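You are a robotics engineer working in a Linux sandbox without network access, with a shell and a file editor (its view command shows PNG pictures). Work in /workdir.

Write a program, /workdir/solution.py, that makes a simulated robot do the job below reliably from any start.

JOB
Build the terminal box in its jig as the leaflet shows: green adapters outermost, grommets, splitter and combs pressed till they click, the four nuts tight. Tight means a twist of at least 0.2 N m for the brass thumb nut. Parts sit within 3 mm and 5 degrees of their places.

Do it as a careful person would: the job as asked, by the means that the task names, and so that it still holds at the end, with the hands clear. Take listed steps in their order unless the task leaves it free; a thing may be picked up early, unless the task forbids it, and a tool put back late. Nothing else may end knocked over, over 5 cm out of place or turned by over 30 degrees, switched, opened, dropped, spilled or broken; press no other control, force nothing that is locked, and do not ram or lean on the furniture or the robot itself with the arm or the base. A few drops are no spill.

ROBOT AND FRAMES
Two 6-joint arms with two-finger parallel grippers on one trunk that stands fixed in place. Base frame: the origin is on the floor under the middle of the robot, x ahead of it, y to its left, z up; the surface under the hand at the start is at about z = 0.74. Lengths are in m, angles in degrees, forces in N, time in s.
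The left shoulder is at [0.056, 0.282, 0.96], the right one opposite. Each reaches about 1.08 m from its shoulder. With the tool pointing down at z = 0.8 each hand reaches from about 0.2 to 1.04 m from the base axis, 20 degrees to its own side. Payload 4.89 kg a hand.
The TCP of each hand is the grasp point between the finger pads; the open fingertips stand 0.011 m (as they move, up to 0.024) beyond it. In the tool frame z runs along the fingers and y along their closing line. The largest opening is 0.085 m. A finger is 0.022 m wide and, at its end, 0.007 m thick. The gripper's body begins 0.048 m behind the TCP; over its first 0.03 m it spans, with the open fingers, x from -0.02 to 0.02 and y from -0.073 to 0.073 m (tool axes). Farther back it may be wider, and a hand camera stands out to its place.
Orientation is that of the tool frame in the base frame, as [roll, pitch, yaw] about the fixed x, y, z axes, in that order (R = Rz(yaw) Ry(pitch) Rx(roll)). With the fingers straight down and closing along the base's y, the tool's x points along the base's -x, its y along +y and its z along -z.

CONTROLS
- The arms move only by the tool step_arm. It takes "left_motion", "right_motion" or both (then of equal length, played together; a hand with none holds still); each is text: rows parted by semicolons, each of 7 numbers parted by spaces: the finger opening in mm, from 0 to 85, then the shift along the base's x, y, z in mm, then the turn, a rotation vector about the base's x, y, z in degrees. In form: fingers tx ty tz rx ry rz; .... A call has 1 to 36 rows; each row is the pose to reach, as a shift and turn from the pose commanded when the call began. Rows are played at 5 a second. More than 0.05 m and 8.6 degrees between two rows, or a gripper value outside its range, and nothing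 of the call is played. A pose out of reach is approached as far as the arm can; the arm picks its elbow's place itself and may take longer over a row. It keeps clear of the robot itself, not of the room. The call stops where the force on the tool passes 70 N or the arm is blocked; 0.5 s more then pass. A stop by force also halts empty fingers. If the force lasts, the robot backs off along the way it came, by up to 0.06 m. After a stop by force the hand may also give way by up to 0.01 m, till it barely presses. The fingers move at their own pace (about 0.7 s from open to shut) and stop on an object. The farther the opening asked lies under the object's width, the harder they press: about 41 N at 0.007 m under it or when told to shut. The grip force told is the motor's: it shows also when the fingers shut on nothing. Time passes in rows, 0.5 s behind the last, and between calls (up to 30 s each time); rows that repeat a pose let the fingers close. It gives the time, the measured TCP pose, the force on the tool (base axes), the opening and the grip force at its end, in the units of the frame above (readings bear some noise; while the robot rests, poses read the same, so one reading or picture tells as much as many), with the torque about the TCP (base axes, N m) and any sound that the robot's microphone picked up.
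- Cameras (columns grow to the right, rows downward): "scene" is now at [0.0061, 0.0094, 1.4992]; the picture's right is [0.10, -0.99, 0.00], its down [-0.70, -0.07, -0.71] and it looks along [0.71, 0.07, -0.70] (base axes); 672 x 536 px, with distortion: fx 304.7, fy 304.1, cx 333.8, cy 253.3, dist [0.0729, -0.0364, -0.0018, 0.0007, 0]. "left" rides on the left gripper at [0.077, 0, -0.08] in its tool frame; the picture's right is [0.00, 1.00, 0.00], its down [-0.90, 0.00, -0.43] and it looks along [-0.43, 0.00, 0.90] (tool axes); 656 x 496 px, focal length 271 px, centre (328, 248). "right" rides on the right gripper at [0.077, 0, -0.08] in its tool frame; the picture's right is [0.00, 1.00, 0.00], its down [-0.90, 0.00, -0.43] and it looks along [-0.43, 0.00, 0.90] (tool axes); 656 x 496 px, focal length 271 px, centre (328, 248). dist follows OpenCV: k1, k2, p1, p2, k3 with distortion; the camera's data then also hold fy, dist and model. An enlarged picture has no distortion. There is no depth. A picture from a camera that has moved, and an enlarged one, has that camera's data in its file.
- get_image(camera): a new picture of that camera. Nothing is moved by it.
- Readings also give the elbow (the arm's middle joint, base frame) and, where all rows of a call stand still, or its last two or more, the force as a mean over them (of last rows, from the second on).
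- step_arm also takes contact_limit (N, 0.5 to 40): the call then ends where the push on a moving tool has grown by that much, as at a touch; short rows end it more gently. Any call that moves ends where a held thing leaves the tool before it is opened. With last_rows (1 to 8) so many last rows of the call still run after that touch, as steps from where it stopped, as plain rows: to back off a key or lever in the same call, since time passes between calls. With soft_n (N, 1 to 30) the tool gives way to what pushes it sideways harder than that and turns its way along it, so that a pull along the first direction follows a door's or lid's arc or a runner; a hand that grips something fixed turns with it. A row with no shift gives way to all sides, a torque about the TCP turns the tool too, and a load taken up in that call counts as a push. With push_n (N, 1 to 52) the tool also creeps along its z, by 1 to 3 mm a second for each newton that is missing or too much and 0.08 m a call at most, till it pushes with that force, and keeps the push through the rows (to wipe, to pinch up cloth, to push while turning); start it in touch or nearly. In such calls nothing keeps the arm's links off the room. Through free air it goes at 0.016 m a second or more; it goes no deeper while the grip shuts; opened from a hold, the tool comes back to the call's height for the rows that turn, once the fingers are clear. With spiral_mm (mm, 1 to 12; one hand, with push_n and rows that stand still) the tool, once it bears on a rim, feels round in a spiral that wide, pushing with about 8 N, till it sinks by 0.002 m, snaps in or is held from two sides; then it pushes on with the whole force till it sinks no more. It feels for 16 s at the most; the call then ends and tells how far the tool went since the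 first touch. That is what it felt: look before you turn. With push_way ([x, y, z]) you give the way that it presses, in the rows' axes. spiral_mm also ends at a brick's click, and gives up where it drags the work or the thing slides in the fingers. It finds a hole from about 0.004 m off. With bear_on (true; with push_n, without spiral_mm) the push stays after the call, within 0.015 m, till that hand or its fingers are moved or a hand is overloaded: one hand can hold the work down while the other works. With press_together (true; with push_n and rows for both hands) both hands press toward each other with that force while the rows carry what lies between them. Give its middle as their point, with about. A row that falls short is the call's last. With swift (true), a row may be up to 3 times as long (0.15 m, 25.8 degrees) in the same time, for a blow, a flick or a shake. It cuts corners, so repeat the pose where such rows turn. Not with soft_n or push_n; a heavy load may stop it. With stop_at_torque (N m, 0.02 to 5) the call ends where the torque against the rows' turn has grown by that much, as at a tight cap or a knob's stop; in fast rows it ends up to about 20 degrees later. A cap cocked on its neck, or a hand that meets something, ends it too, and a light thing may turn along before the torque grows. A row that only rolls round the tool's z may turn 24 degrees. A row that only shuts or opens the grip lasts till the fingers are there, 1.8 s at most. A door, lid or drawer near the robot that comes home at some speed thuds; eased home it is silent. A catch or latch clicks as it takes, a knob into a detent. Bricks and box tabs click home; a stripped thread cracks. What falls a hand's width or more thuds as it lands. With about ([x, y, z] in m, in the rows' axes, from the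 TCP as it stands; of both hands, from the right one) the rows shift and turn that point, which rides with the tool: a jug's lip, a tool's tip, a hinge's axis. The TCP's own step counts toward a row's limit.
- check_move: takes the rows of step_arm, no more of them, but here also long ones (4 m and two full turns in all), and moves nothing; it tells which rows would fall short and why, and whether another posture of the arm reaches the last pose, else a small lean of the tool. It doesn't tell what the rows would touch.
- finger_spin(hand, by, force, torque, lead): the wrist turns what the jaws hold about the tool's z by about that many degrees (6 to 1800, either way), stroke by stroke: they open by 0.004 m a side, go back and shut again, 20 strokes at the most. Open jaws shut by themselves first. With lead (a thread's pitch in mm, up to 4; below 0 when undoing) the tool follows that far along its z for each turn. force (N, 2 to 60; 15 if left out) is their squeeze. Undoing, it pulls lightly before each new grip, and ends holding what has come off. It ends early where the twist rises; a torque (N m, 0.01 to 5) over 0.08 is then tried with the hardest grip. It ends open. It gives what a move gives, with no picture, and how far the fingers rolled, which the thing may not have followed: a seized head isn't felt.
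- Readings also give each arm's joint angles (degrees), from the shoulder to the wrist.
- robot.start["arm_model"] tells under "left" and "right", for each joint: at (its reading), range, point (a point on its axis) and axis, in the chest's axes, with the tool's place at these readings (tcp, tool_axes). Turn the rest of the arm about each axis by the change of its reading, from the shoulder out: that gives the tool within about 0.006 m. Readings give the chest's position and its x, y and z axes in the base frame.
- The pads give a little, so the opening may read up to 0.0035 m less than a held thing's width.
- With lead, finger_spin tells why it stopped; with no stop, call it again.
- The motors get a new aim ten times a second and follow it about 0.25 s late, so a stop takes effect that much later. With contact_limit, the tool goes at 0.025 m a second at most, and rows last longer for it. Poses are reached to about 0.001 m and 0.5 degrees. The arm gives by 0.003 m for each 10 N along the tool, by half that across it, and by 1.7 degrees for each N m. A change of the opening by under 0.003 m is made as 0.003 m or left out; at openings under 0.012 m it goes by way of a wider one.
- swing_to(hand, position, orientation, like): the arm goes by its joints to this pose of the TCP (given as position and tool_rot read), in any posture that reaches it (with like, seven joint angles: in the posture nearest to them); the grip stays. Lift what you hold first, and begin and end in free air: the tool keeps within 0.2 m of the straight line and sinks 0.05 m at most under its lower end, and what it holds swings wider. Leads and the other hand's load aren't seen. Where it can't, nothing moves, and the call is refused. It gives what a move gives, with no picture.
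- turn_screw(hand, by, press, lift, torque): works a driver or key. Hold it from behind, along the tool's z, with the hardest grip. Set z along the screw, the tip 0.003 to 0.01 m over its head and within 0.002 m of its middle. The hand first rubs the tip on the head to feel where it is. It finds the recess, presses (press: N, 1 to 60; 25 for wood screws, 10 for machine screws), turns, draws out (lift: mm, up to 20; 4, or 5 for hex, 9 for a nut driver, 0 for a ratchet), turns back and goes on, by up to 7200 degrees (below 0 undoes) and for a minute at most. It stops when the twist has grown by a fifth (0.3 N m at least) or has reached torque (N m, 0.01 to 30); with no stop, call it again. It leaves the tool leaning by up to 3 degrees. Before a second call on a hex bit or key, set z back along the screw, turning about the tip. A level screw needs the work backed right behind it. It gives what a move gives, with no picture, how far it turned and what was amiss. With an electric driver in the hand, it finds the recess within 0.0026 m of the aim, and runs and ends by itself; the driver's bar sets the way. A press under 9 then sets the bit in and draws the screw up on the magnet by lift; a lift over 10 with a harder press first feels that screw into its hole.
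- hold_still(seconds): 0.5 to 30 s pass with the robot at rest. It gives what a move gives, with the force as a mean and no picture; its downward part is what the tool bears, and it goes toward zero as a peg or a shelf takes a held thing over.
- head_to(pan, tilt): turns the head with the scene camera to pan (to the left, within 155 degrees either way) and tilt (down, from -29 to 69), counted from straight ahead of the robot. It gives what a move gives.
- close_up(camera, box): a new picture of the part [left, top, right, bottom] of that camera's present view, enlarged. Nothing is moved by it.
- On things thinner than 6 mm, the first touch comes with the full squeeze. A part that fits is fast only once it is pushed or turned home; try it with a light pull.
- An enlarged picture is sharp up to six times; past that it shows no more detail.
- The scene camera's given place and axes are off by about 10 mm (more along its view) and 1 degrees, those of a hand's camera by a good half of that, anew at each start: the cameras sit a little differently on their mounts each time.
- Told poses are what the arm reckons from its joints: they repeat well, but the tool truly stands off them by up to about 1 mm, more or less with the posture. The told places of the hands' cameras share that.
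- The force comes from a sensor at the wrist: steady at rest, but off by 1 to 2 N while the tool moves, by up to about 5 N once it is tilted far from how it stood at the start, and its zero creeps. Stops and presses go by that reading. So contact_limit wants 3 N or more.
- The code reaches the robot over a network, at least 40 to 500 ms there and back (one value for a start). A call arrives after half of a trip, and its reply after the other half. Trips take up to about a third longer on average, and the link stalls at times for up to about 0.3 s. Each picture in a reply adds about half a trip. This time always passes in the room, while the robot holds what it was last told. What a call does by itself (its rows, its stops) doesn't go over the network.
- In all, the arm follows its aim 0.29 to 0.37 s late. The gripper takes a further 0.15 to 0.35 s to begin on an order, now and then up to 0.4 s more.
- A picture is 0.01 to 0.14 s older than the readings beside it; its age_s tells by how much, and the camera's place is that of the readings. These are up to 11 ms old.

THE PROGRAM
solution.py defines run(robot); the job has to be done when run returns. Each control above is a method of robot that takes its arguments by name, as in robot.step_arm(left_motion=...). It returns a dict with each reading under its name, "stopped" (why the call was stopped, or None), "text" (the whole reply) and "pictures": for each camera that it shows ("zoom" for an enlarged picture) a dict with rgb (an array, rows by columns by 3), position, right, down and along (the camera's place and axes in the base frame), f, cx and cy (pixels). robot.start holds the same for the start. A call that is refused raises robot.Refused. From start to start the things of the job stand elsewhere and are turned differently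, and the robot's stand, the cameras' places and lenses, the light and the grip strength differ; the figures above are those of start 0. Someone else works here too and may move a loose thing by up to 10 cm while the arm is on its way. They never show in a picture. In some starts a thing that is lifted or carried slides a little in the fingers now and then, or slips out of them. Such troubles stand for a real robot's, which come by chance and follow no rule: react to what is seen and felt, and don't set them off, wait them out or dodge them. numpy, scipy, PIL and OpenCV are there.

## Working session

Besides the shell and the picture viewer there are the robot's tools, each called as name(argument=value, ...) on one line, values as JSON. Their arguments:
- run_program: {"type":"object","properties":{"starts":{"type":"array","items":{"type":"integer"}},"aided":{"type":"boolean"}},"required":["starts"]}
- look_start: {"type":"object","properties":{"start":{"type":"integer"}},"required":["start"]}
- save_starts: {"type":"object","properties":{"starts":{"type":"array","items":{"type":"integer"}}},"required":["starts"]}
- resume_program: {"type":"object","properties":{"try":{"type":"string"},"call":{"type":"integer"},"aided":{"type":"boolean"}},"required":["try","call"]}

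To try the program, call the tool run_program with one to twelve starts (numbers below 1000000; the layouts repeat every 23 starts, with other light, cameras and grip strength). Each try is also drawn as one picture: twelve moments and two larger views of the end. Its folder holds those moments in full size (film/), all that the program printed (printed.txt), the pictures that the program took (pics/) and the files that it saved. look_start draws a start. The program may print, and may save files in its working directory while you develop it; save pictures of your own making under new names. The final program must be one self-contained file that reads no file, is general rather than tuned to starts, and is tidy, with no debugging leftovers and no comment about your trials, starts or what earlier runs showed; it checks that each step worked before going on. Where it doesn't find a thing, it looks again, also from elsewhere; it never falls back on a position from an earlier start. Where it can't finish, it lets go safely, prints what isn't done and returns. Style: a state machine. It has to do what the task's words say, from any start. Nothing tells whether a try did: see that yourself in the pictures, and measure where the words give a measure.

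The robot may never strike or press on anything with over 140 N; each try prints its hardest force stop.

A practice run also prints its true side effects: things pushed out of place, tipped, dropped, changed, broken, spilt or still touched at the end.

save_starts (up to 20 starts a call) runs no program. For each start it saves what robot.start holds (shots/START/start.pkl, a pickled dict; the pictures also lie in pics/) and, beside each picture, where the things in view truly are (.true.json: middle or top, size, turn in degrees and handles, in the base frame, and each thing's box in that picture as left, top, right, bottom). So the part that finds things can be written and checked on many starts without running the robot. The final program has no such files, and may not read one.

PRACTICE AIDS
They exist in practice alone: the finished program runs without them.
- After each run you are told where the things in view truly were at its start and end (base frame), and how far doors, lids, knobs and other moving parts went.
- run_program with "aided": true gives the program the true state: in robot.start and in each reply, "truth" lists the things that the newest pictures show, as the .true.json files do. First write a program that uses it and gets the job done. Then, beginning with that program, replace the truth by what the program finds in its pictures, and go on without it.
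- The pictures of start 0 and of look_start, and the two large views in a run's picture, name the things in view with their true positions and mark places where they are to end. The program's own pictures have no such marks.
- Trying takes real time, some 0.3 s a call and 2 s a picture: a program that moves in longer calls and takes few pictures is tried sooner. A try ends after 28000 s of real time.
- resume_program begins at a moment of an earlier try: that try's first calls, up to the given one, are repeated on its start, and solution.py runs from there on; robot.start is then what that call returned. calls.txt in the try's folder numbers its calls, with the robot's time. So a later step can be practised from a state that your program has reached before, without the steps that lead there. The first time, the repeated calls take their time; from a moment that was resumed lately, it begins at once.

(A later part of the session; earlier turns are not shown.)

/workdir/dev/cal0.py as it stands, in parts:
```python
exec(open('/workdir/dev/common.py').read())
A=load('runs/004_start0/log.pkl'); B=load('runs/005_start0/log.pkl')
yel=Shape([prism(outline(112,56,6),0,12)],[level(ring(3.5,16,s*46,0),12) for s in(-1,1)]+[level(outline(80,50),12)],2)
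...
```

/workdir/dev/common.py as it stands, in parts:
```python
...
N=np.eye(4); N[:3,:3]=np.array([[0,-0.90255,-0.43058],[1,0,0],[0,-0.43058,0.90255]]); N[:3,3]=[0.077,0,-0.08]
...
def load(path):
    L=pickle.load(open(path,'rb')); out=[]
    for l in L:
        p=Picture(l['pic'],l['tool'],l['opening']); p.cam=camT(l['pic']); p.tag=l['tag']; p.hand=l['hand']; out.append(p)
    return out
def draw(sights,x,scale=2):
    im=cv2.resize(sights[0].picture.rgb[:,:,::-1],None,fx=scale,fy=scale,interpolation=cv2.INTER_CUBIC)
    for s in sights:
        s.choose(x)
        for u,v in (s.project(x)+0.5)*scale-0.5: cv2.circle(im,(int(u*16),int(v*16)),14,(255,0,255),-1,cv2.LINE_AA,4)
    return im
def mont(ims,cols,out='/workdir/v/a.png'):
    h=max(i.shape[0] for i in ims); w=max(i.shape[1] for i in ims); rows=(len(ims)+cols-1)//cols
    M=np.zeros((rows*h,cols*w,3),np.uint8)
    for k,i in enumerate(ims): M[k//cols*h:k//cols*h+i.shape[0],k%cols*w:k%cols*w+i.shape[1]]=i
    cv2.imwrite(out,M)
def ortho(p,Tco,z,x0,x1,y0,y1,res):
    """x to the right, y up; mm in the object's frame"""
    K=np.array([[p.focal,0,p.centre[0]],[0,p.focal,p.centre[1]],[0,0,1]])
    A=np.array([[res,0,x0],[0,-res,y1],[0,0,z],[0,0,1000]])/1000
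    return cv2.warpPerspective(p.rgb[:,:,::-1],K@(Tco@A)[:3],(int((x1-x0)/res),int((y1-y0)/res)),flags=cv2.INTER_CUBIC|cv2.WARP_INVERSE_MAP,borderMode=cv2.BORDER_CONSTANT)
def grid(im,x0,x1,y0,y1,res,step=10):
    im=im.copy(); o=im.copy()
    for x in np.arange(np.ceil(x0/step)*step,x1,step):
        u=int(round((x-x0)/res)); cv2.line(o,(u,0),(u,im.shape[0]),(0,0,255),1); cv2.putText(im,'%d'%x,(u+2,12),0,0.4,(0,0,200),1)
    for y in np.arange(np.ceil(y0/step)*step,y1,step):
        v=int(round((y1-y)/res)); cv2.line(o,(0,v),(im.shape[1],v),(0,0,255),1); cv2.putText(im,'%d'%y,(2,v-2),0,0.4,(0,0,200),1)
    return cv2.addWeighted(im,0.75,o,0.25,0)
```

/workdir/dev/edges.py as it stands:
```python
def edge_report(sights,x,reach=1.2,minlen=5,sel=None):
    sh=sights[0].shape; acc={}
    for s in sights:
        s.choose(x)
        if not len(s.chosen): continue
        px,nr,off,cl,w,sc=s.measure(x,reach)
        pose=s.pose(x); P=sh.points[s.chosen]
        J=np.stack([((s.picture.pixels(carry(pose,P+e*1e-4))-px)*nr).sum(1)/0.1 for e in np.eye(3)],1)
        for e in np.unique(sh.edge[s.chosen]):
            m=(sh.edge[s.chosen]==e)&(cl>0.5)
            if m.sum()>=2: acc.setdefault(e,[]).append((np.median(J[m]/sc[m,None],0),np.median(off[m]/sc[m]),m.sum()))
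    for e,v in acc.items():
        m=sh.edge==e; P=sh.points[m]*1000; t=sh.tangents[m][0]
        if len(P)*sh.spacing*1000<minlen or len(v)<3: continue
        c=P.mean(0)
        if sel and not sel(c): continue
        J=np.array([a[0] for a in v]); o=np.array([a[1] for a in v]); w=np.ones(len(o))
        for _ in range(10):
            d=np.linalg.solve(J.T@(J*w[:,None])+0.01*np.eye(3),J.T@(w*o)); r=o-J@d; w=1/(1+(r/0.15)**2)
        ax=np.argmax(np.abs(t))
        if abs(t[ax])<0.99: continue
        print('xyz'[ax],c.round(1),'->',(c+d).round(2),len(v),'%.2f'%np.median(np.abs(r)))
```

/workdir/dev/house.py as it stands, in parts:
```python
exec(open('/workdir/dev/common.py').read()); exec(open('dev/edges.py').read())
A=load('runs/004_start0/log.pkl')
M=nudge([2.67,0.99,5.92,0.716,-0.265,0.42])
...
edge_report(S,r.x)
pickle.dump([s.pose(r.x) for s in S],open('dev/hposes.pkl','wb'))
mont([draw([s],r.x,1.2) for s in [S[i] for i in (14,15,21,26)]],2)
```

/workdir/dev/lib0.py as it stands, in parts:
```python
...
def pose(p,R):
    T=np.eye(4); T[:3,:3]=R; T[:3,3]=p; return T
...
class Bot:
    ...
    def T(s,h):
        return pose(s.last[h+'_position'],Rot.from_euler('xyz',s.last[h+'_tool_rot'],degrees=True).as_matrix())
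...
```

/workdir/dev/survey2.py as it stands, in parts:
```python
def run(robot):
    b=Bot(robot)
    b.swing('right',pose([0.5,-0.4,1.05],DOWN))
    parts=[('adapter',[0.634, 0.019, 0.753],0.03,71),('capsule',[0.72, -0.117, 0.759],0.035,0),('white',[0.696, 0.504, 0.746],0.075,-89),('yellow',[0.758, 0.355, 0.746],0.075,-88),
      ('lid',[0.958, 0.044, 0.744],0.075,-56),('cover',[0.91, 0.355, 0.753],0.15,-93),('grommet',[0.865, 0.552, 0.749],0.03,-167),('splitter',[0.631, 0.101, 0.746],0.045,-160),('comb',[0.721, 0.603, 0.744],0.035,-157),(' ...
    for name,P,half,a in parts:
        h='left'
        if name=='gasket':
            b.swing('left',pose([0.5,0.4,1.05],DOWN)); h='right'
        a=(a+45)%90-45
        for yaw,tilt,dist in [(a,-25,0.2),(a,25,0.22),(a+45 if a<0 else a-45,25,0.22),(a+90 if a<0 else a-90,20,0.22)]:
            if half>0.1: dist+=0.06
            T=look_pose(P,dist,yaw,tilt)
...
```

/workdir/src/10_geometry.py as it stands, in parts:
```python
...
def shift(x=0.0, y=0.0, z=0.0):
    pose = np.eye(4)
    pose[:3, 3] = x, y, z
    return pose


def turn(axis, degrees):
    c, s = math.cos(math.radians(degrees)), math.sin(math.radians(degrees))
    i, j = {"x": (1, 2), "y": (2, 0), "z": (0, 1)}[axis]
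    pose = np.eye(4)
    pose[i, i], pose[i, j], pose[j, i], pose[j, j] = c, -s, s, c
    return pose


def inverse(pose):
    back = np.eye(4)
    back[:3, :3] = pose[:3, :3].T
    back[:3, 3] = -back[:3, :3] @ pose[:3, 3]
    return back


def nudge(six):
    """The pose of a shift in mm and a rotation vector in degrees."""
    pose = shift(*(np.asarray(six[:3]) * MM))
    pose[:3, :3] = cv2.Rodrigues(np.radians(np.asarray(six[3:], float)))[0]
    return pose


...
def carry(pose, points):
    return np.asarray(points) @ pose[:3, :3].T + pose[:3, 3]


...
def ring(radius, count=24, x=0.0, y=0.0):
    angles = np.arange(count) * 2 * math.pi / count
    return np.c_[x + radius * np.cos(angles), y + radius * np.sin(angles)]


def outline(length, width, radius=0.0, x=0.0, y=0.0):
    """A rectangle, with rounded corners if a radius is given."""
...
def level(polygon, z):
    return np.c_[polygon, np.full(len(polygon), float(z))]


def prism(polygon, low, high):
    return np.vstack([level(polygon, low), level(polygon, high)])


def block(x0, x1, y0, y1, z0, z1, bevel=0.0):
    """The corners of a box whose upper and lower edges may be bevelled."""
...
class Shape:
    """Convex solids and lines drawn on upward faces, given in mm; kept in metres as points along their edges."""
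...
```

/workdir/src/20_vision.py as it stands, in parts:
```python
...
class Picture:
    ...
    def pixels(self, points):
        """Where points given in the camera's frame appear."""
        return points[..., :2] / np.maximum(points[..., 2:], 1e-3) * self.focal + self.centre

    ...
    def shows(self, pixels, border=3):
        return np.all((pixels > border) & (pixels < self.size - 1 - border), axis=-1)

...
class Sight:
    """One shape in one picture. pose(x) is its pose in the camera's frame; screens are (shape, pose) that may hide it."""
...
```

View /workdir/v/a.png

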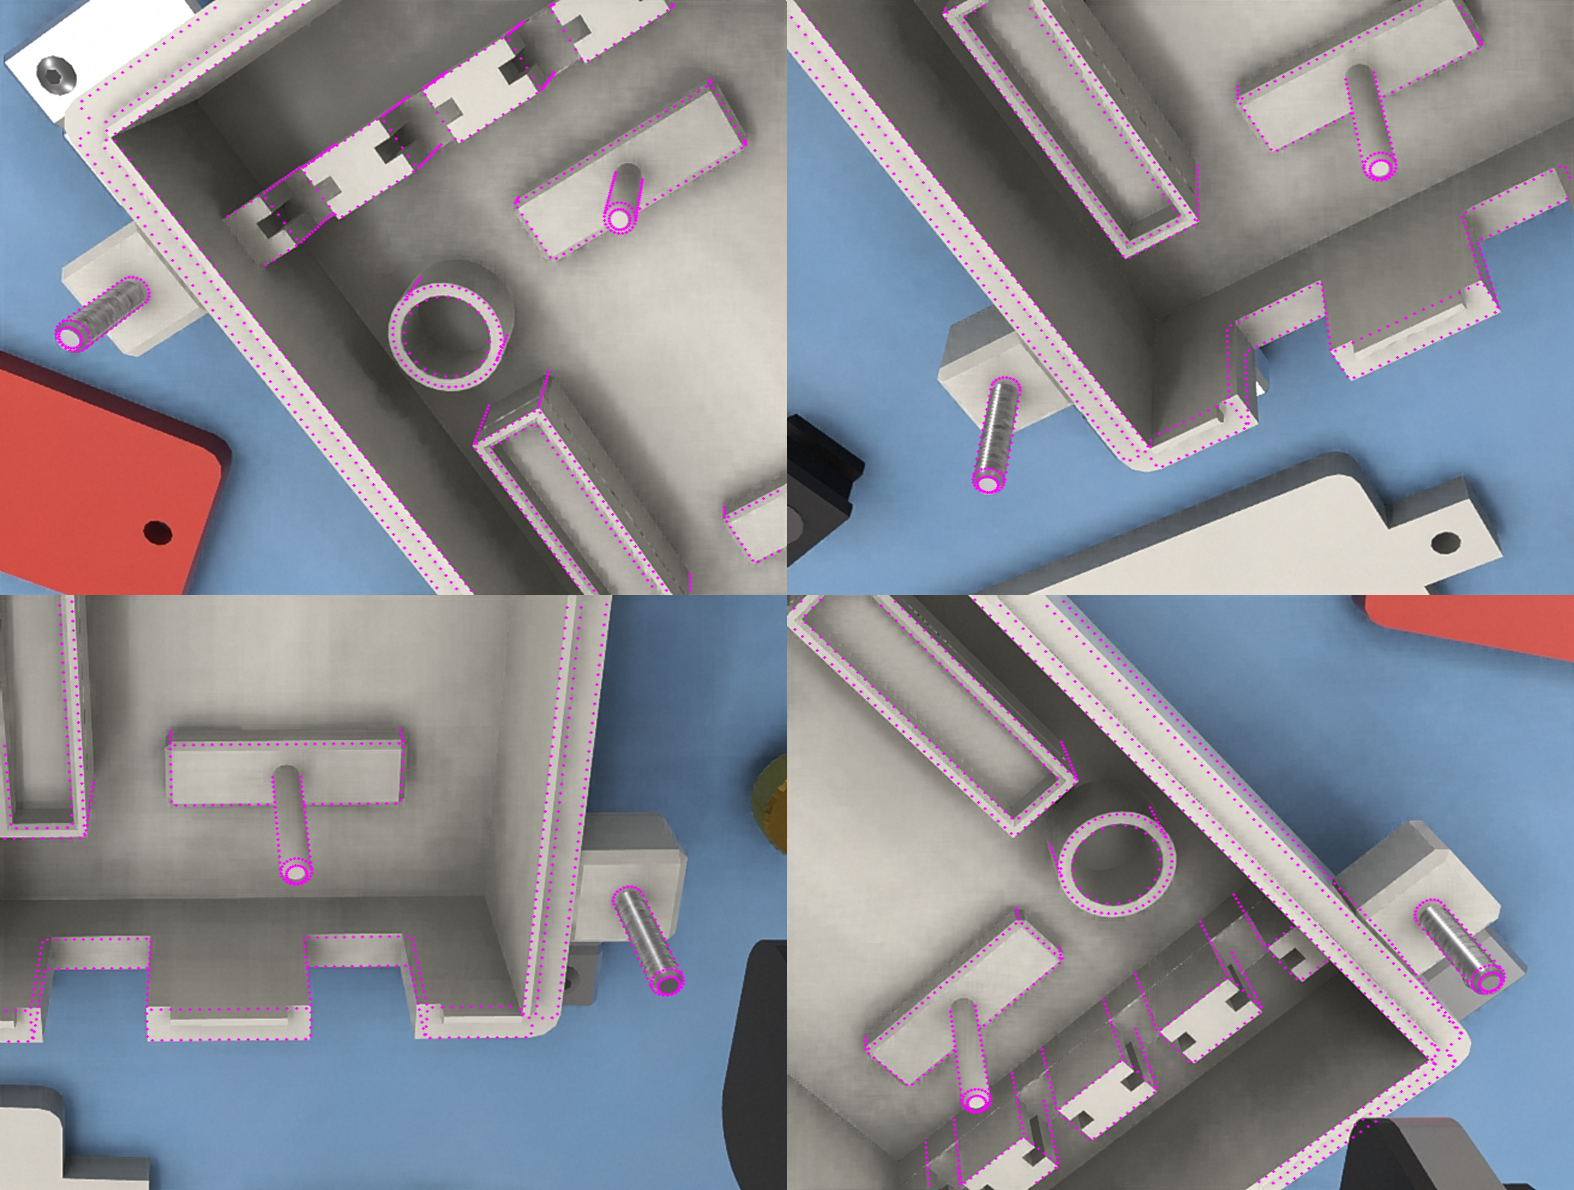

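```bash
cd /workdir; cat > dev/house2.py <<'EOF'
exec(open('/workdir/dev/common.py').read()); exec(open('dev/edges.py').read())
A=load('runs/004_start0/log.pkl')
M=nudge([2.67,0.99,5.92,0.716,-0.265,0.42])
T1=shift(.799,.116,.74)@turn('z',-89)@nudge([16.5,-3,0,0,0,-0.9])
def part(poly,keep,z0,z1,extra): return prism(np.vstack([poly[keep(poly)],extra]),z0,z1)
O=outline(208,138,6)
sol=[part(O,lambda p:p[:,1]>0,0,42,[[-104,60],[104,60]]),part(O,lambda p:p[:,1]<0,0,42,[[-104,-60],[104,-60]]),block(95,104,-60,60,0,42),block(-104,-95,-60,60,0,18)]
sol+=[block(-104,-95,a,b,18,42) for a,b in((-60,-39),(-17,17),(39,60))]
sol+=[block(-95,95,60,63,41,46,.8),block(-95,95,-63,-60,41,46,.8),block(95,98,-60,60,41,46,.8)]
sol+=[block(-95,95,-60,60,0,3)]
sol+=[rod(3,10,48,1,x,-13) for x in(-58,34)]+[block(x-8,x+8,-38,12,2,10,1) for x in(-58,34)]
sol+=[rod(3,40,67,1,x,y) for x in(-70,70) for y in(-80,80)]
sol+=[block(-63,3,29,47,3,27),rod(12.6,3,21,0,26,39)]
for y in(-45,-15,15,45):
    for s in(-1,1):
        sol+=[block(60,64.1,y+s*5.4,y+s*9.5,3,30),block(67.9,72,y+s*5.4,y+s*9.5,3,30)]
sol+=[block(60,72,y-5.5,y+5.5,3,30) for y in(-30,0,30)]+[block(60,72,54.5,60,3,30),block(60,72,-60,-54.5,3,30)]
sol+=[block(x-11,x+11,y-11,y+11,20,40,1.5) for x in(-70,70) for y in(-80,80)]
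H=Shape(sol,[level(outline(60.6,12.6,0,-30,38),26),level(ring(9.6,24,26,39),21)],1.2)
Z=[p for k,p in enumerate(A) if k%5]
def mk(p,k): return Sight(p,H,lambda x: inverse(p.cam@M@nudge(x[:6]))@nudge(np.r_[x[9+3*k:12+3*k],0,0,0])@T1@nudge([x[6],x[7],0,0,0,x[8]]))
S=[mk(p,k//4) for k,p in enumerate(Z)]
r=fit(S,[1,1,0.1,.2,.2,.2,2,2,1]+[0.2]*24,(2,1,0.5))
print(r.x[:9],r.x[9:].reshape(-1,3).T,r.support)
edge_report(S,r.x,0.8,3,lambda c: c[2]>25 and (c[0]<-90 or abs(c[1])>59 or (c[0]>55 and 0<c[1]<30)or -64<c[0]<4))
P=[s.pose(r.x) for s in S]
pickle.dump(P,open('dev/hposes.pkl','wb'))
ims=[]
for i,z,box in [(20,30,(52,82,0,30)),(21,21,(11,41,24,54)),(23,27,(-68,-38,23,53)),(22,27,(-22,8,23,53)),(18,42,(-112,-82,12,42)),(25,42,(-112,-82,12,42)),(20,42,(80,110,45,75)),(25,48,(-73,-43,-28,2))]:
    best=max(range(32),key=lambda j: (Z[j].shows(Z[j].pixels(carry(P[j],np.array([[box[0],box[2],z],[box[1],box[3],z]])/1000))).all())*(1000-np.linalg.norm(inverse(P[j])[:2,3]*1000-[box[0]+15,box[2]+15])))
    ims.append(grid(ortho(Z[best],P[best],z,*box,0.075),*box,0.075,5))
mont(ims,4)
EOF
time python3 dev/house2.py
```

```text
[-0.539 -0.923 -0.001 -0.209  0.068  0.091  0.044  0.175 -0.16 ] [[ 0.128 -0.145  0.204  0.005 -0.265 -0.071  0.16  -0.015]
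 [-0.009 -0.221  0.086  0.052  0.212  0.003 -0.167  0.043]
 [ 0.097  0.433  0.128  0.109 -0.211 -0.027 -0.371 -0.228]] 0.5954587308257169
x [ -0. -69.  42.] -> [  0.   -69.1   41.59] 16 0.03
y [104.  -61.5  42. ] -> [103.98 -61.5   41.68] 4 0.04
y [104.   0.  42.] -> [104.02   0.    41.79] 14 0.04
x [ -0.  -60.   45.2] -> [  0.   -59.99  45.61] 17 0.01
x [ -0.  -60.8  46. ] -> [  0.   -61.09  46.71] 17 0.16
x [  0.  -62.2  46. ] -> [  0.   -61.57  45.61] 16 0.02
y [ 95.  -61.5  45.2] -> [ 95.13 -61.5   45.39] 4 0.05
x [  0.  -63.   45.2] -> [ -0.   -63.03  43.96] 16 0.04
x [ 96.5 -60.   45.2] -> [ 96.5  -60.06  45.47] 3 0.03
y [95.8  0.  46. ] -> [96.67 -0.   43.85] 15 0.14
y [ 3. 38. 27.] -> [ 3.12 38.   26.83] 25 0.01
x [-30.  29.  27.] -> [-30.    28.93  26.9 ] 31 0.02
x [62.   9.6 30. ] -> [62.05  9.59 29.87] 16 0.04
y [60.   7.6 30. ] -> [59.97  7.55 29.68] 16 0.03
y [64.1  7.6 30. ] -> [64.12  7.55 29.76] 16 0.03
x [70.   9.6 30. ] -> [69.95  9.57 29.83] 16 0.02
y [67.9  7.6 30. ] -> [67.96  7.55 29.66] 16 0.02
y [72.   7.6 30. ] -> [72.1   7.55 29.77] 16 0.03
y [60.  22.4 30. ] -> [59.97 22.45 29.7 ] 16 0.02
y [64.1 22.4 30. ] -> [64.14 22.45 29.78] 16 0.02
x [62.  20.4 30. ] -> [62.05 20.4  29.79] 16 0.03
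y [67.9 22.4 30. ] -> [67.94 22.45 29.72] 16 0.02
y [72.  22.4 30. ] -> [72.11 22.45 29.8 ] 15 0.03
x [70.  20.4 30. ] -> [69.95 20.39 29.81] 16 0.03
x [66.   5.5 30. ] -> [66.    5.49 29.85] 16 0.02
x [66.  24.5 30. ] -> [66.   24.48 29.86] 16 0.04
z [ 59. -91.  30.] -> [ 59.24 -90.57  30.  ] 4 0.15
y [ 59.  -80.   38.5] -> [ 58.99 -80.    39.45] 8 0.04
x [ 70.  -70.5  40. ] -> [ 70.   -70.06  40.28] 7 0.09
x [ 70.  -91.   38.5] -> [ 70.   -91.02  39.3 ] 8 0.02
y [ 81.  -80.   38.5] -> [ 81.12 -80.    39.36] 7 0.07
y [ 79.5 -80.   40. ] -> [ 79.06 -80.    41.54] 8 0.06
x [ 70.  -89.5  40. ] -> [ 70.   -89.    41.66] 7 0.04
z [-95. -39.  30.] -> [-94.97 -38.98  30.  ] 12 0.02
x [-99.5 -39.   42. ] -> [-99.5  -39.    41.74] 11 0.03
y [-104.   -49.5   42. ] -> [-104.05  -49.5    41.65] 10 0.05
y [-95.  -49.5  42. ] -> [-94.67 -49.5   42.15] 11 0.09
z [-95.  17.  30.] -> [-94.98  17.04  30.  ] 11 0.02
x [-99.5  17.   42. ] -> [-99.5   17.03  41.93] 16 0.01
z [-95. -17.  30.] -> [-94.97 -17.02  30.  ] 12 0.02
y [-95.  -0.  42.] -> [-94.66  -0.    42.23] 16 0.09
z [-104.  -17.   30.] -> [-103.98  -16.96   30.  ] 9 0.02
y [-104.   -0.   42.] -> [-104.05   -0.     41.83] 16 0.03
x [-99.5 -17.   42. ] -> [-99.5  -17.11  41.77] 16 0.03
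z [-95.  39.  30.] -> [-94.99  38.97  30.  ] 14 0.03
z [-95.  -63.   43.5] -> [-94.96 -63.09  43.5 ] 5 0.02
y [-95.  -61.5  45.2] -> [-95.   -61.5   45.47] 5 0.10
z [-55.1 -12.2  28.5] -> [-55.15 -12.12  28.5 ] 4 0.01
z [-60.9 -13.8  28.5] -> [-60.75 -14.08  28.5 ] 6 0.05
z [-71.5 -82.6  53. ] -> [-71.36 -82.69  53.  ] 3 0.04
z [-68.5 -77.4  53. ] -> [-68.32 -77.55  53.  ] 4 0.02
y [-63.  38.  27.] -> [-63.08  38.    26.85] 18 0.02
z [-81. -91.  30.] -> [-80.94 -90.36  30.  ] 3 0.04
y [-81.  -80.   38.5] -> [-81.03 -80.    39.56] 8 0.06
x [-70.  -70.5  40. ] -> [-70.   -70.03  40.48] 7 0.05
z [-59. -91.  30.] -> [-59.85 -90.77  30.  ] 4 0.32
x [-70.  -91.   38.5] -> [-70.   -91.07  39.51] 8 0.02
y [-59.  -80.   38.5] -> [-58.89 -80.    39.5 ] 9 0.04
y [-79.5 -80.   40. ] -> [-79.02 -80.    41.52] 6 0.02
y [-60.5 -80.   40. ] -> [-60.95 -80.    41.33] 4 0.02
x [-70.  -89.5  40. ] -> [-70.   -89.02  41.61] 6 0.03
x [ 0. 69. 42.] -> [-0.   68.99 42.  ] 17 0.03
y [104.   61.5  42. ] -> [104.02  61.5   41.9 ] 7 0.02
x [-0.  63.  45.2] -> [ 0.   62.97 44.41] 20 0.02
x [-0.  62.2 46. ] -> [ 0.   61.56 46.37] 20 0.24
x [ 0.  60.8 46. ] -> [ 0.   59.87 45.95] 21 0.05
y [95.  61.5 45.2] -> [95.09 61.5  45.45] 4 0.01
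x [ 0.  60.  45.2] -> [ 0.   59.85 45.95] 24 0.03
x [-30.  47.  27.] -> [-30.    47.07  27.05] 24 0.03
y [59.  80.  38.5] -> [59.02 80.   39.81] 7 0.01
z [59. 91. 30.] -> [59.74 90.93 30.  ] 4 0.19
x [70.  91.  38.5] -> [70.   91.   39.84] 7 0.05
y [81.  80.  38.5] -> [81.12 80.   39.7 ] 7 0.03
y [79.5 80.  40. ] -> [79.09 80.   42.1 ] 3 0.03
x [70.  70.5 40. ] -> [70.   70.25 40.53] 6 0.07
y [-104.    61.5   42. ] -> [-104.06   61.5    41.98] 8 0.05
y [-104.    49.5   42. ] -> [-104.04   49.5    41.96] 14 0.03
z [-104.   39.   30.] -> [-103.97   38.99   30.  ] 11 0.03
y [-95.   49.5  42. ] -> [-94.85  49.5   42.02] 15 0.04
x [-99.5  39.   42. ] -> [-99.5   38.91  41.93] 15 0.02
z [-95.   60.   43.5] -> [-95.14  60.58  43.5 ] 6 0.05
y [-81.   80.   38.5] -> [-81.03  80.    39.91] 8 0.03
z [-59.  91.  30.] -> [-59.35  91.36  30.  ] 3 0.05
x [-70.   91.   38.5] -> [-70.    91.04  39.91] 7 0.04
y [-59.   80.   38.5] -> [-58.93  80.    39.91] 8 0.01
y [-79.5  80.   40. ] -> [-79.02  80.    41.84] 4 0.02
y [-60.5  80.   40. ] -> [-60.99  80.    41.88] 5 0.02
x [-70.   70.5  40. ] -> [-70.    69.85  41.04] 8 0.31
y [-104.   -61.5   42. ] -> [-104.03  -61.5    41.68] 7 0.06
y [-95.   61.5  45.2] -> [-95.    61.5   45.79] 5 0.04
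z [-56.5 -15.6  28.5] -> [-56.51 -15.58  28.5 ] 3 0.04
z [-104.  -39.   30.] -> [-103.98  -38.96   30.  ] 7 0.03
z [-104.   17.   30.] -> [-104.03   17.02   30.  ] 8 0.02
z [-95.  -60.   43.5] -> [-94.94 -60.27  43.5 ] 4 0.06
z [-95.   63.   43.5] -> [-95.11  62.66  43.5 ] 4 0.12
y [ 60.5 -80.   40. ] -> [ 61.02 -80.    40.82] 3 0.05
z [-58.8 -15.9  28.5] -> [-58.81 -15.81  28.5 ] 4 0.00
x [96.5 60.  45.2] -> [96.5  59.93 45.68] 5 0.05
y [60.5 80.  40. ] -> [61.  80.  41.4] 3 0.04
z [-58.  -10.   28.5] -> [-57.95 -10.01  28.5 ] 4 0.01
real	0m10.875s
user	0m19.701s
sys	0m1.164s
```

View /workdir/v/a.png

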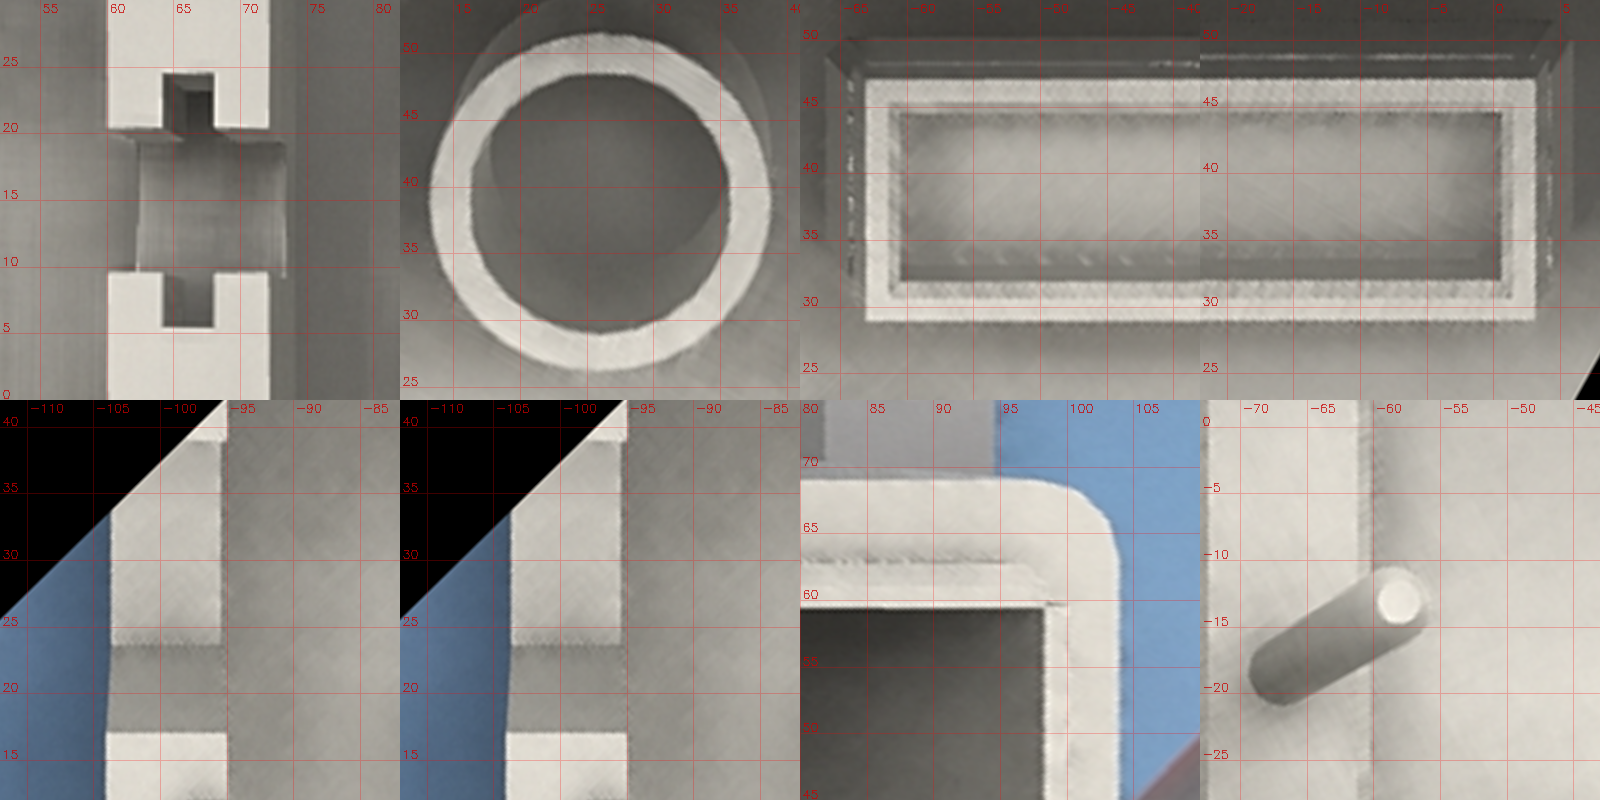

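```bash
cd /workdir; cat > dev/parts.py <<'EOF'
exec(open('/workdir/dev/common.py').read()); exec(open('dev/edges.py').read())
A=load('runs/004_start0/log.pkl');B=load('runs/005_start0/log.pkl')
M=nudge([2.67,0.99,5.92,0.716,-0.265,0.42])@nudge([-0.539,-0.923,0,-0.209,0.068,0.091])
def go(name,sh,T,ps,sel=None,minlen=3,reach=0.9):
    print('==',name)
    S=[Sight(p,sh,lambda x,p=p,k=k: inverse(p.cam@M)@nudge(np.r_[x[3+3*k:6+3*k],0,0,0])@T@nudge([x[0],x[1],0,0,0,x[2]])) for k,p in enumerate(ps)]
    r=fit(S,[3,3,2]+[0.25]*(3*len(ps)),(4,2,1,0.5)); print(r.x.round(2),round(r.support,2))
    edge_report(S,r.x,reach,minlen,sel)
    return S,r.x
ims=[]
ad=Shape([block(-13.5,13.5,-5,5,0,26,1),block(-1.5,1.5,-9,9,0,26,1)],[],0.7)
S,x=go('adapter',ad,shift(.634,.019,.74)@turn('z',71),B[0:4]); ims.append(draw([S[2]],x,0.9))
cap=Shape([rod(9,0,38,1.5)],[],1)
S,x=go('capsule',cap,shift(.72,-.117,.74),B[4:7]); ims.append(draw([S[0]],x,0.9))
yel=Shape([prism(outline(112,56,6),0,12)],[level(ring(3.5,16,s*46,0),12) for s in(-1,1)]+[level(outline(80,50),12)],1.5)
cas=Shape([block(-56,-40,-28,28,0,12),block(40,56,-28,28,0,12),block(-40,40,25,28,0,12),block(-40,40,-28,-25,0,12),block(-40,40,-25,25,0,2),block(-22.3,22.3,-13.3,13.3,2,5)],[level(outline(40.6,22.6),4)],1)
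S,x=go('yellow',cas,shift(.758,.355,.74)@turn('z',-88),B[11:15],lambda c:c[2]<11 and abs(c[0])<45,reach=1.5); ims.append(draw([S[2]],x,0.9))
cov=Shape([prism(outline(208,138,6),0,8),block(-25,25,-6,6,7,26,2)]+[block(x-10,x+10,y*69,y*91,0,8) for x in(-70,70) for y in(-1,1)],[level(ring(3.5,16,x,y),8) for x in(-70,70) for y in(-80,80)],2)
S,x=go('cover',cov,shift(.91,.355,.74)@turn('z',-93),B[18:22],lambda c:c[0]>-26 and c[1]<70,reach=1.5); ims.append(draw([S[2]],x,0.9))
gr=Shape([block(-9,-5,-14,14,-12,12,1),block(5,9,-14,14,-12,12,1),block(-5,5,-10.6,10.6,-12,12,1)],[],0.7)
S,x=go('grommet',gr,shift(.865,.552,.749)@turn('z',-167)@turn('y',90),B[22:26]); ims.append(draw([S[2]],x,0.9))
sp=Shape([block(-30,30,-10.5,10.5,0,12)],[level(outline(40,10,0,0,3.5),12)],1)
S,x=go('splitter',sp,shift(.631,.101,.74)@turn('z',-160),B[26:30]); ims.append(draw([S[2]],x,0.9))
cb=Shape([block(-20,20,-11,11,0,7.5)],[],1)
S,x=go('comb',cb,shift(.721,.603,.74)@turn('z',-157),B[30:34]); ims.append(draw([S[2]],x,0.9))
nut=Shape([rod(12.3,5,15,1),rod(7,0,5)],[level(ring(3.2,16),15)],1)
S,x=go('nut',nut,shift(.644,.357,.74),B[34:38]); ims.append(draw([S[2]],x,0.9))
mont([i[30:-30,70:-70] for i in ims],4)
EOF
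time python3 dev/parts.py
```

```text
== adapter
[-0.06 -1.51  0.18  0.1   0.08  0.04 -0.1  -0.04 -0.03  0.05 -0.09  0.13 -0.05  0.04  0.06] 0.83
x [ 0.  5. 25.] -> [-0.    5.06 24.82] 4 0.00
x [ 0.  4. 26.] -> [-0.    3.83 26.03] 4 0.01
y [-13.5   0.   25. ] -> [-13.73  -0.    24.81] 4 0.03
y [-12.5  -0.   26. ] -> [-12.53  -0.    26.04] 4 0.03
y [12.5 -0.  26. ] -> [13.64  0.   25.06] 4 0.02
x [-0. -4. 26.] -> [-0.   -3.84 26.02] 4 0.02
y [ 1.5 -0.  25. ] -> [ 1.48  0.   24.98] 3 0.08
z [ 1.5  9.  13. ] -> [ 1.5   8.95 13.  ] 3 0.01
y [-1.5 -0.  25. ] -> [-1.47 -0.   25.08] 4 0.01
y [ 0.5 -0.  26. ] -> [ 1.35  0.   24.97] 4 0.06
y [-0.5  0.  26. ] -> [-0.46  0.   26.1 ] 4 0.02
z [-13.5   5.   13. ] -> [-13.73   5.06  13.  ] 3 0.01
z [-1.5  9.  13. ] -> [-1.45  9.   13.  ] 3 0.02
== capsule
[ 0.87 -1.13  0.93  0.22 -0.    0.24  0.02 -0.2   0.15 -0.23  0.19 -0.25] 0.86
== yellow
[ 0.54  1.67 -0.32  0.23  0.07 -0.17 -0.06 -0.08  0.27 -0.01 -0.   -0.32 -0.15  0.01 -0.46] 0.88
x [ 0.  13.3  5. ] -> [ 0.   13.5   4.61] 4 0.05
y [22.3  0.   5. ] -> [22.59 -0.    4.35] 4 0.05
y [-22.3   0.    5. ] -> [-22.41  -0.     5.41] 4 0.01
x [  0.  -13.3   5. ] -> [  0.   -13.42   5.39] 4 0.02
z [-22.3 -13.3   3.5] -> [-22.28 -13.44   3.5 ] 3 0.07
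== cover
[ 0.78  1.75 -0.13  0.35  0.32 -0.21 -0.32  0.14  0.57 -0.27 -0.21  0.8   0.25 -0.26  0.33] 0.65
x [ 0. 69.  8.] -> [ 0.   68.88  8.36] 4 0.02
y [104.   0.   8.] -> [104.    -0.     7.85] 4 0.01
x [  0. -69.   8.] -> [  0.   -69.03   7.87] 4 0.01
x [ 0.  6. 24.] -> [-0.    6.89 23.1 ] 3 0.01
x [ 0. -4. 26.] -> [ 0.   -4.14 25.98] 4 0.04
x [ 0. -6.  9.] -> [ 0.   -5.44  9.54] 3 0.06
z [25.  -6.  16.5] -> [25.16 -6.36 16.5 ] 3 0.02
x [ 0. -6. 24.] -> [-0.   -7.12 22.97] 4 0.02
y [ 80. -80.   8.] -> [ 81.07 -80.     7.63] 4 0.02
y [ 60. -80.   8.] -> [ 58.9  -80.     7.65] 4 0.04
x [ 70. -91.   8.] -> [ 70.   -90.92   7.71] 3 0.01
== grommet
[-0.78  0.77 -0.14  1.54  0.02  0.09  0.57 -0.3   0.37  0.72  0.65  0.06  1.28  0.57 -0.52] 0.73
z [ -9. -14.  -0.] -> [ -8.8  -13.87  -0.  ] 4 0.01
x [ -7. -14.  11.] -> [ -7.   -13.8   11.45] 4 0.03
z [-9. 14. -0.] -> [-8.88 13.96  0.  ] 4 0.02
y [-9.  0. 11.] -> [-9.21 -0.   11.15] 4 0.25
y [ -9.  -0. -11.] -> [ -8.36  -0.   -11.85] 4 0.06
y [ -8.  -0. -12.] -> [ -8.08  -0.   -11.92] 3 0.00
y [-6. -0. 12.] -> [-5.76  0.   11.83] 3 0.03
y [-8.  0. 12.] -> [-7.56 -0.   11.93] 4 0.09
z [  5. -14.  -0.] -> [  5.07 -13.85   0.  ] 4 0.01
x [  7. -14.  11.] -> [  7.   -13.75  11.29] 4 0.06
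y [ 5.  0. 11.] -> [ 4.36  0.   11.57] 4 0.07
y [ 8. -0. 12.] -> [ 8.04 -0.   11.76] 3 0.04
y [ 6.  0. 12.] -> [ 6.41  0.   11.85] 4 0.10
x [ -0.  -10.6  11. ] -> [  0.   -10.46  11.61] 3 0.06
== splitter
[-1.06  1.4  -0.12  0.01 -0.03 -0.04  0.13 -0.04  0.2  -0.08 -0.   -0.13 -0.05  0.07 -0.06] 0.56
x [-0.  10.5 12. ] -> [ 0.   10.53 10.91] 4 0.25
y [30.  0. 12.] -> [30.01 -0.   11.9 ] 4 0.02
x [ -0.  -10.5  12. ] -> [ -0.   -10.41  11.83] 4 0.05
x [ 0.   8.5 12. ] -> [ 0.    9.59 11.59] 4 0.04
y [-20.    3.5  12. ] -> [-19.94   3.5   12.55] 3 0.01
x [ 0.  -1.5 12. ] -> [-0.   -1.77 11.93] 4 0.05
y [20.   3.5 12. ] -> [20.01  3.5  12.23] 4 0.01
z [ 30.  -10.5   6. ] -> [ 30.01 -10.41   6.  ] 3 0.04
y [-30.   0.  12.] -> [-29.91   0.    12.31] 3 0.04
== comb
[-1.34  1.26 -0.04 -0.19  0.13 -0.18  0.05  0.13  0.06  0.14 -0.09  0.11  0.02 -0.17  0.08] 0.8
x [ 0.  11.   7.5] -> [-0.   11.05  6.14] 4 0.05
y [20.  -0.   7.5] -> [19.89 -0.    7.31] 4 0.01
y [-20.   -0.    7.5] -> [-19.85   0.     7.55] 4 0.05
x [  0.  -11.    7.5] -> [ -0.   -10.94   7.84] 4 0.05
z [ 20.  -11.    3.8] -> [ 20.08 -10.98   3.75] 3 0.03
== nut
[ 1.06 -0.22 -0.19  0.21 -0.11  0.07 -0.03 -0.12  0.16 -0.11  0.02  0.08 -0.07  0.21 -0.16] 0.83
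y [11.1 -1.5 15. ] -> [11.34 -1.49 15.  ] 4 0.03
x [ 1.6 12.1 14. ] -> [ 1.59 12.07 13.91] 4 0.05
y [12.1  1.6 14. ] -> [12.25  1.61 13.9 ] 3 0.09
y [-12.1  -1.6  14. ] -> [-12.07  -1.59  13.8 ] 4 0.02
x [-1.6 12.1 14. ] -> [-1.59 12.06 13.79] 4 0.05
x [-1.5 11.1 15. ] -> [-1.49 11.31 14.85] 4 0.04
y [11.1  1.5 15. ] -> [11.35  1.49 15.02] 4 0.01
x [  1.5 -11.1  15. ] -> [  1.5  -11.4   14.83] 4 0.03
x [ -1.6 -12.1  14. ] -> [ -1.62 -12.31  13.84] 3 0.08
x [ -1.5 -11.1  15. ] -> [ -1.5  -11.41  14.82] 4 0.04
y [-12.1   1.6  14. ] -> [-12.04   1.59  13.87] 4 0.05
x [ 1.5 11.1 15. ] -> [ 1.49 11.33 14.86] 4 0.04
y [-11.1  -1.5  15. ] -> [-11.32  -1.49  14.88] 4 0.01
y [-11.1   1.5  15. ] -> [-11.35   1.49  14.93] 4 0.04
x [-1.6 12.1  5. ] -> [-1.58 12.01  5.51] 3 0.08
y [-12.1   1.6   5. ] -> [-12.16   1.6    4.73] 3 0.03
real	0m3.212s
user	0m2.974s
sys	0m0.471s
```

View /workdir/v/a.png

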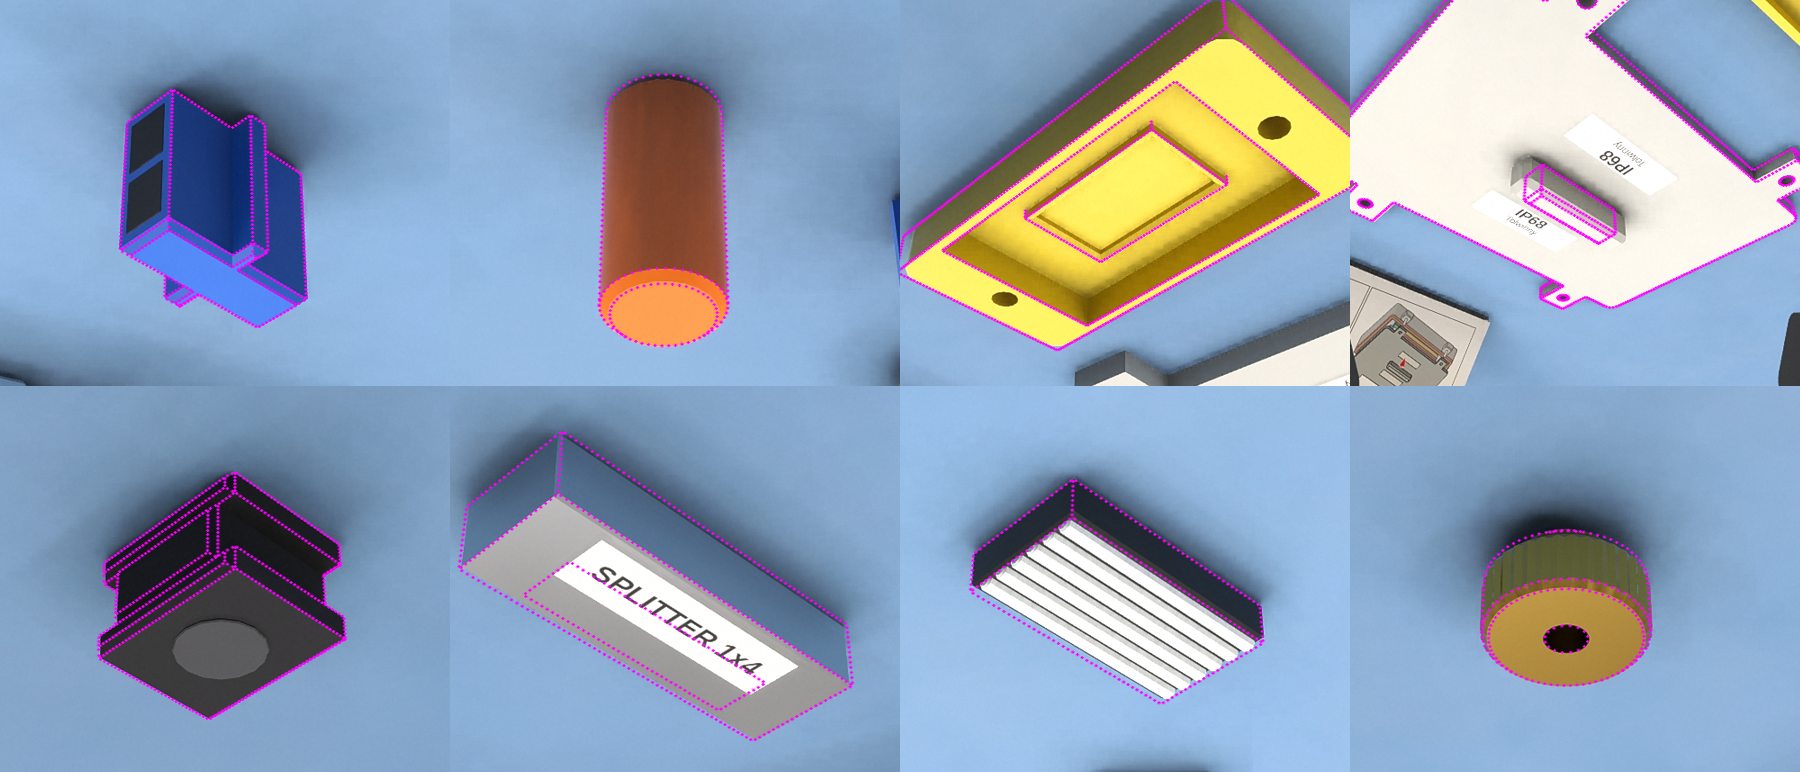

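```bash
cd /workdir; cat > dev/fing.py <<'EOF'
exec(open('/workdir/dev/common.py').read()); exec(open('dev/edges.py').read())
B=load('runs/005_start0/log.pkl')
M=N@nudge([2.67,0.99,5.92,0.716,-0.265,0.42])@nudge([-0.539,-0.923,0,-0.209,0.068,0.091])
print(M)
ims=[]
F=np.array([[0,0,1,0],[1,0,0,0],[0,1,0,0],[0,0,0,1.]])  # (a,b,c)->(x=c,y=a,z=b)
for i in (43,46,49,52):
    print(B[i].opening)
    ims.append(grid(ortho(B[i],inverse(M)@F,11,-60,60,-30,30,0.14),-60,60,-30,30,0.14,5))
G=np.array([[1,0,0,0],[0,0,1,0],[0,1,0,0],[0,0,0,1.]])
ims.append(np.hstack([grid(ortho(B[43],inverse(M)@G,s*42.5,-20,20,-35,25,0.14),-20,20,-35,25,0.14,5) for s in(-1,1)]))
ims.append(np.hstack([grid(ortho(B[46],inverse(M)@G,s*29,-20,20,-35,25,0.14),-20,20,-35,25,0.14,5) for s in(-1,1)]))
mont([(255*(i/255.)**0.6).astype(np.uint8) for i in ims],2)
EOF
python3 dev/fing.py
```

```text
[[-0.01  -0.906 -0.423  0.074]
 [ 1.    -0.009 -0.003  0.002]
 [-0.001 -0.423  0.906 -0.075]
 [ 0.     0.     0.     1.   ]]
0.0851
0.0584
0.0304
0.0
```

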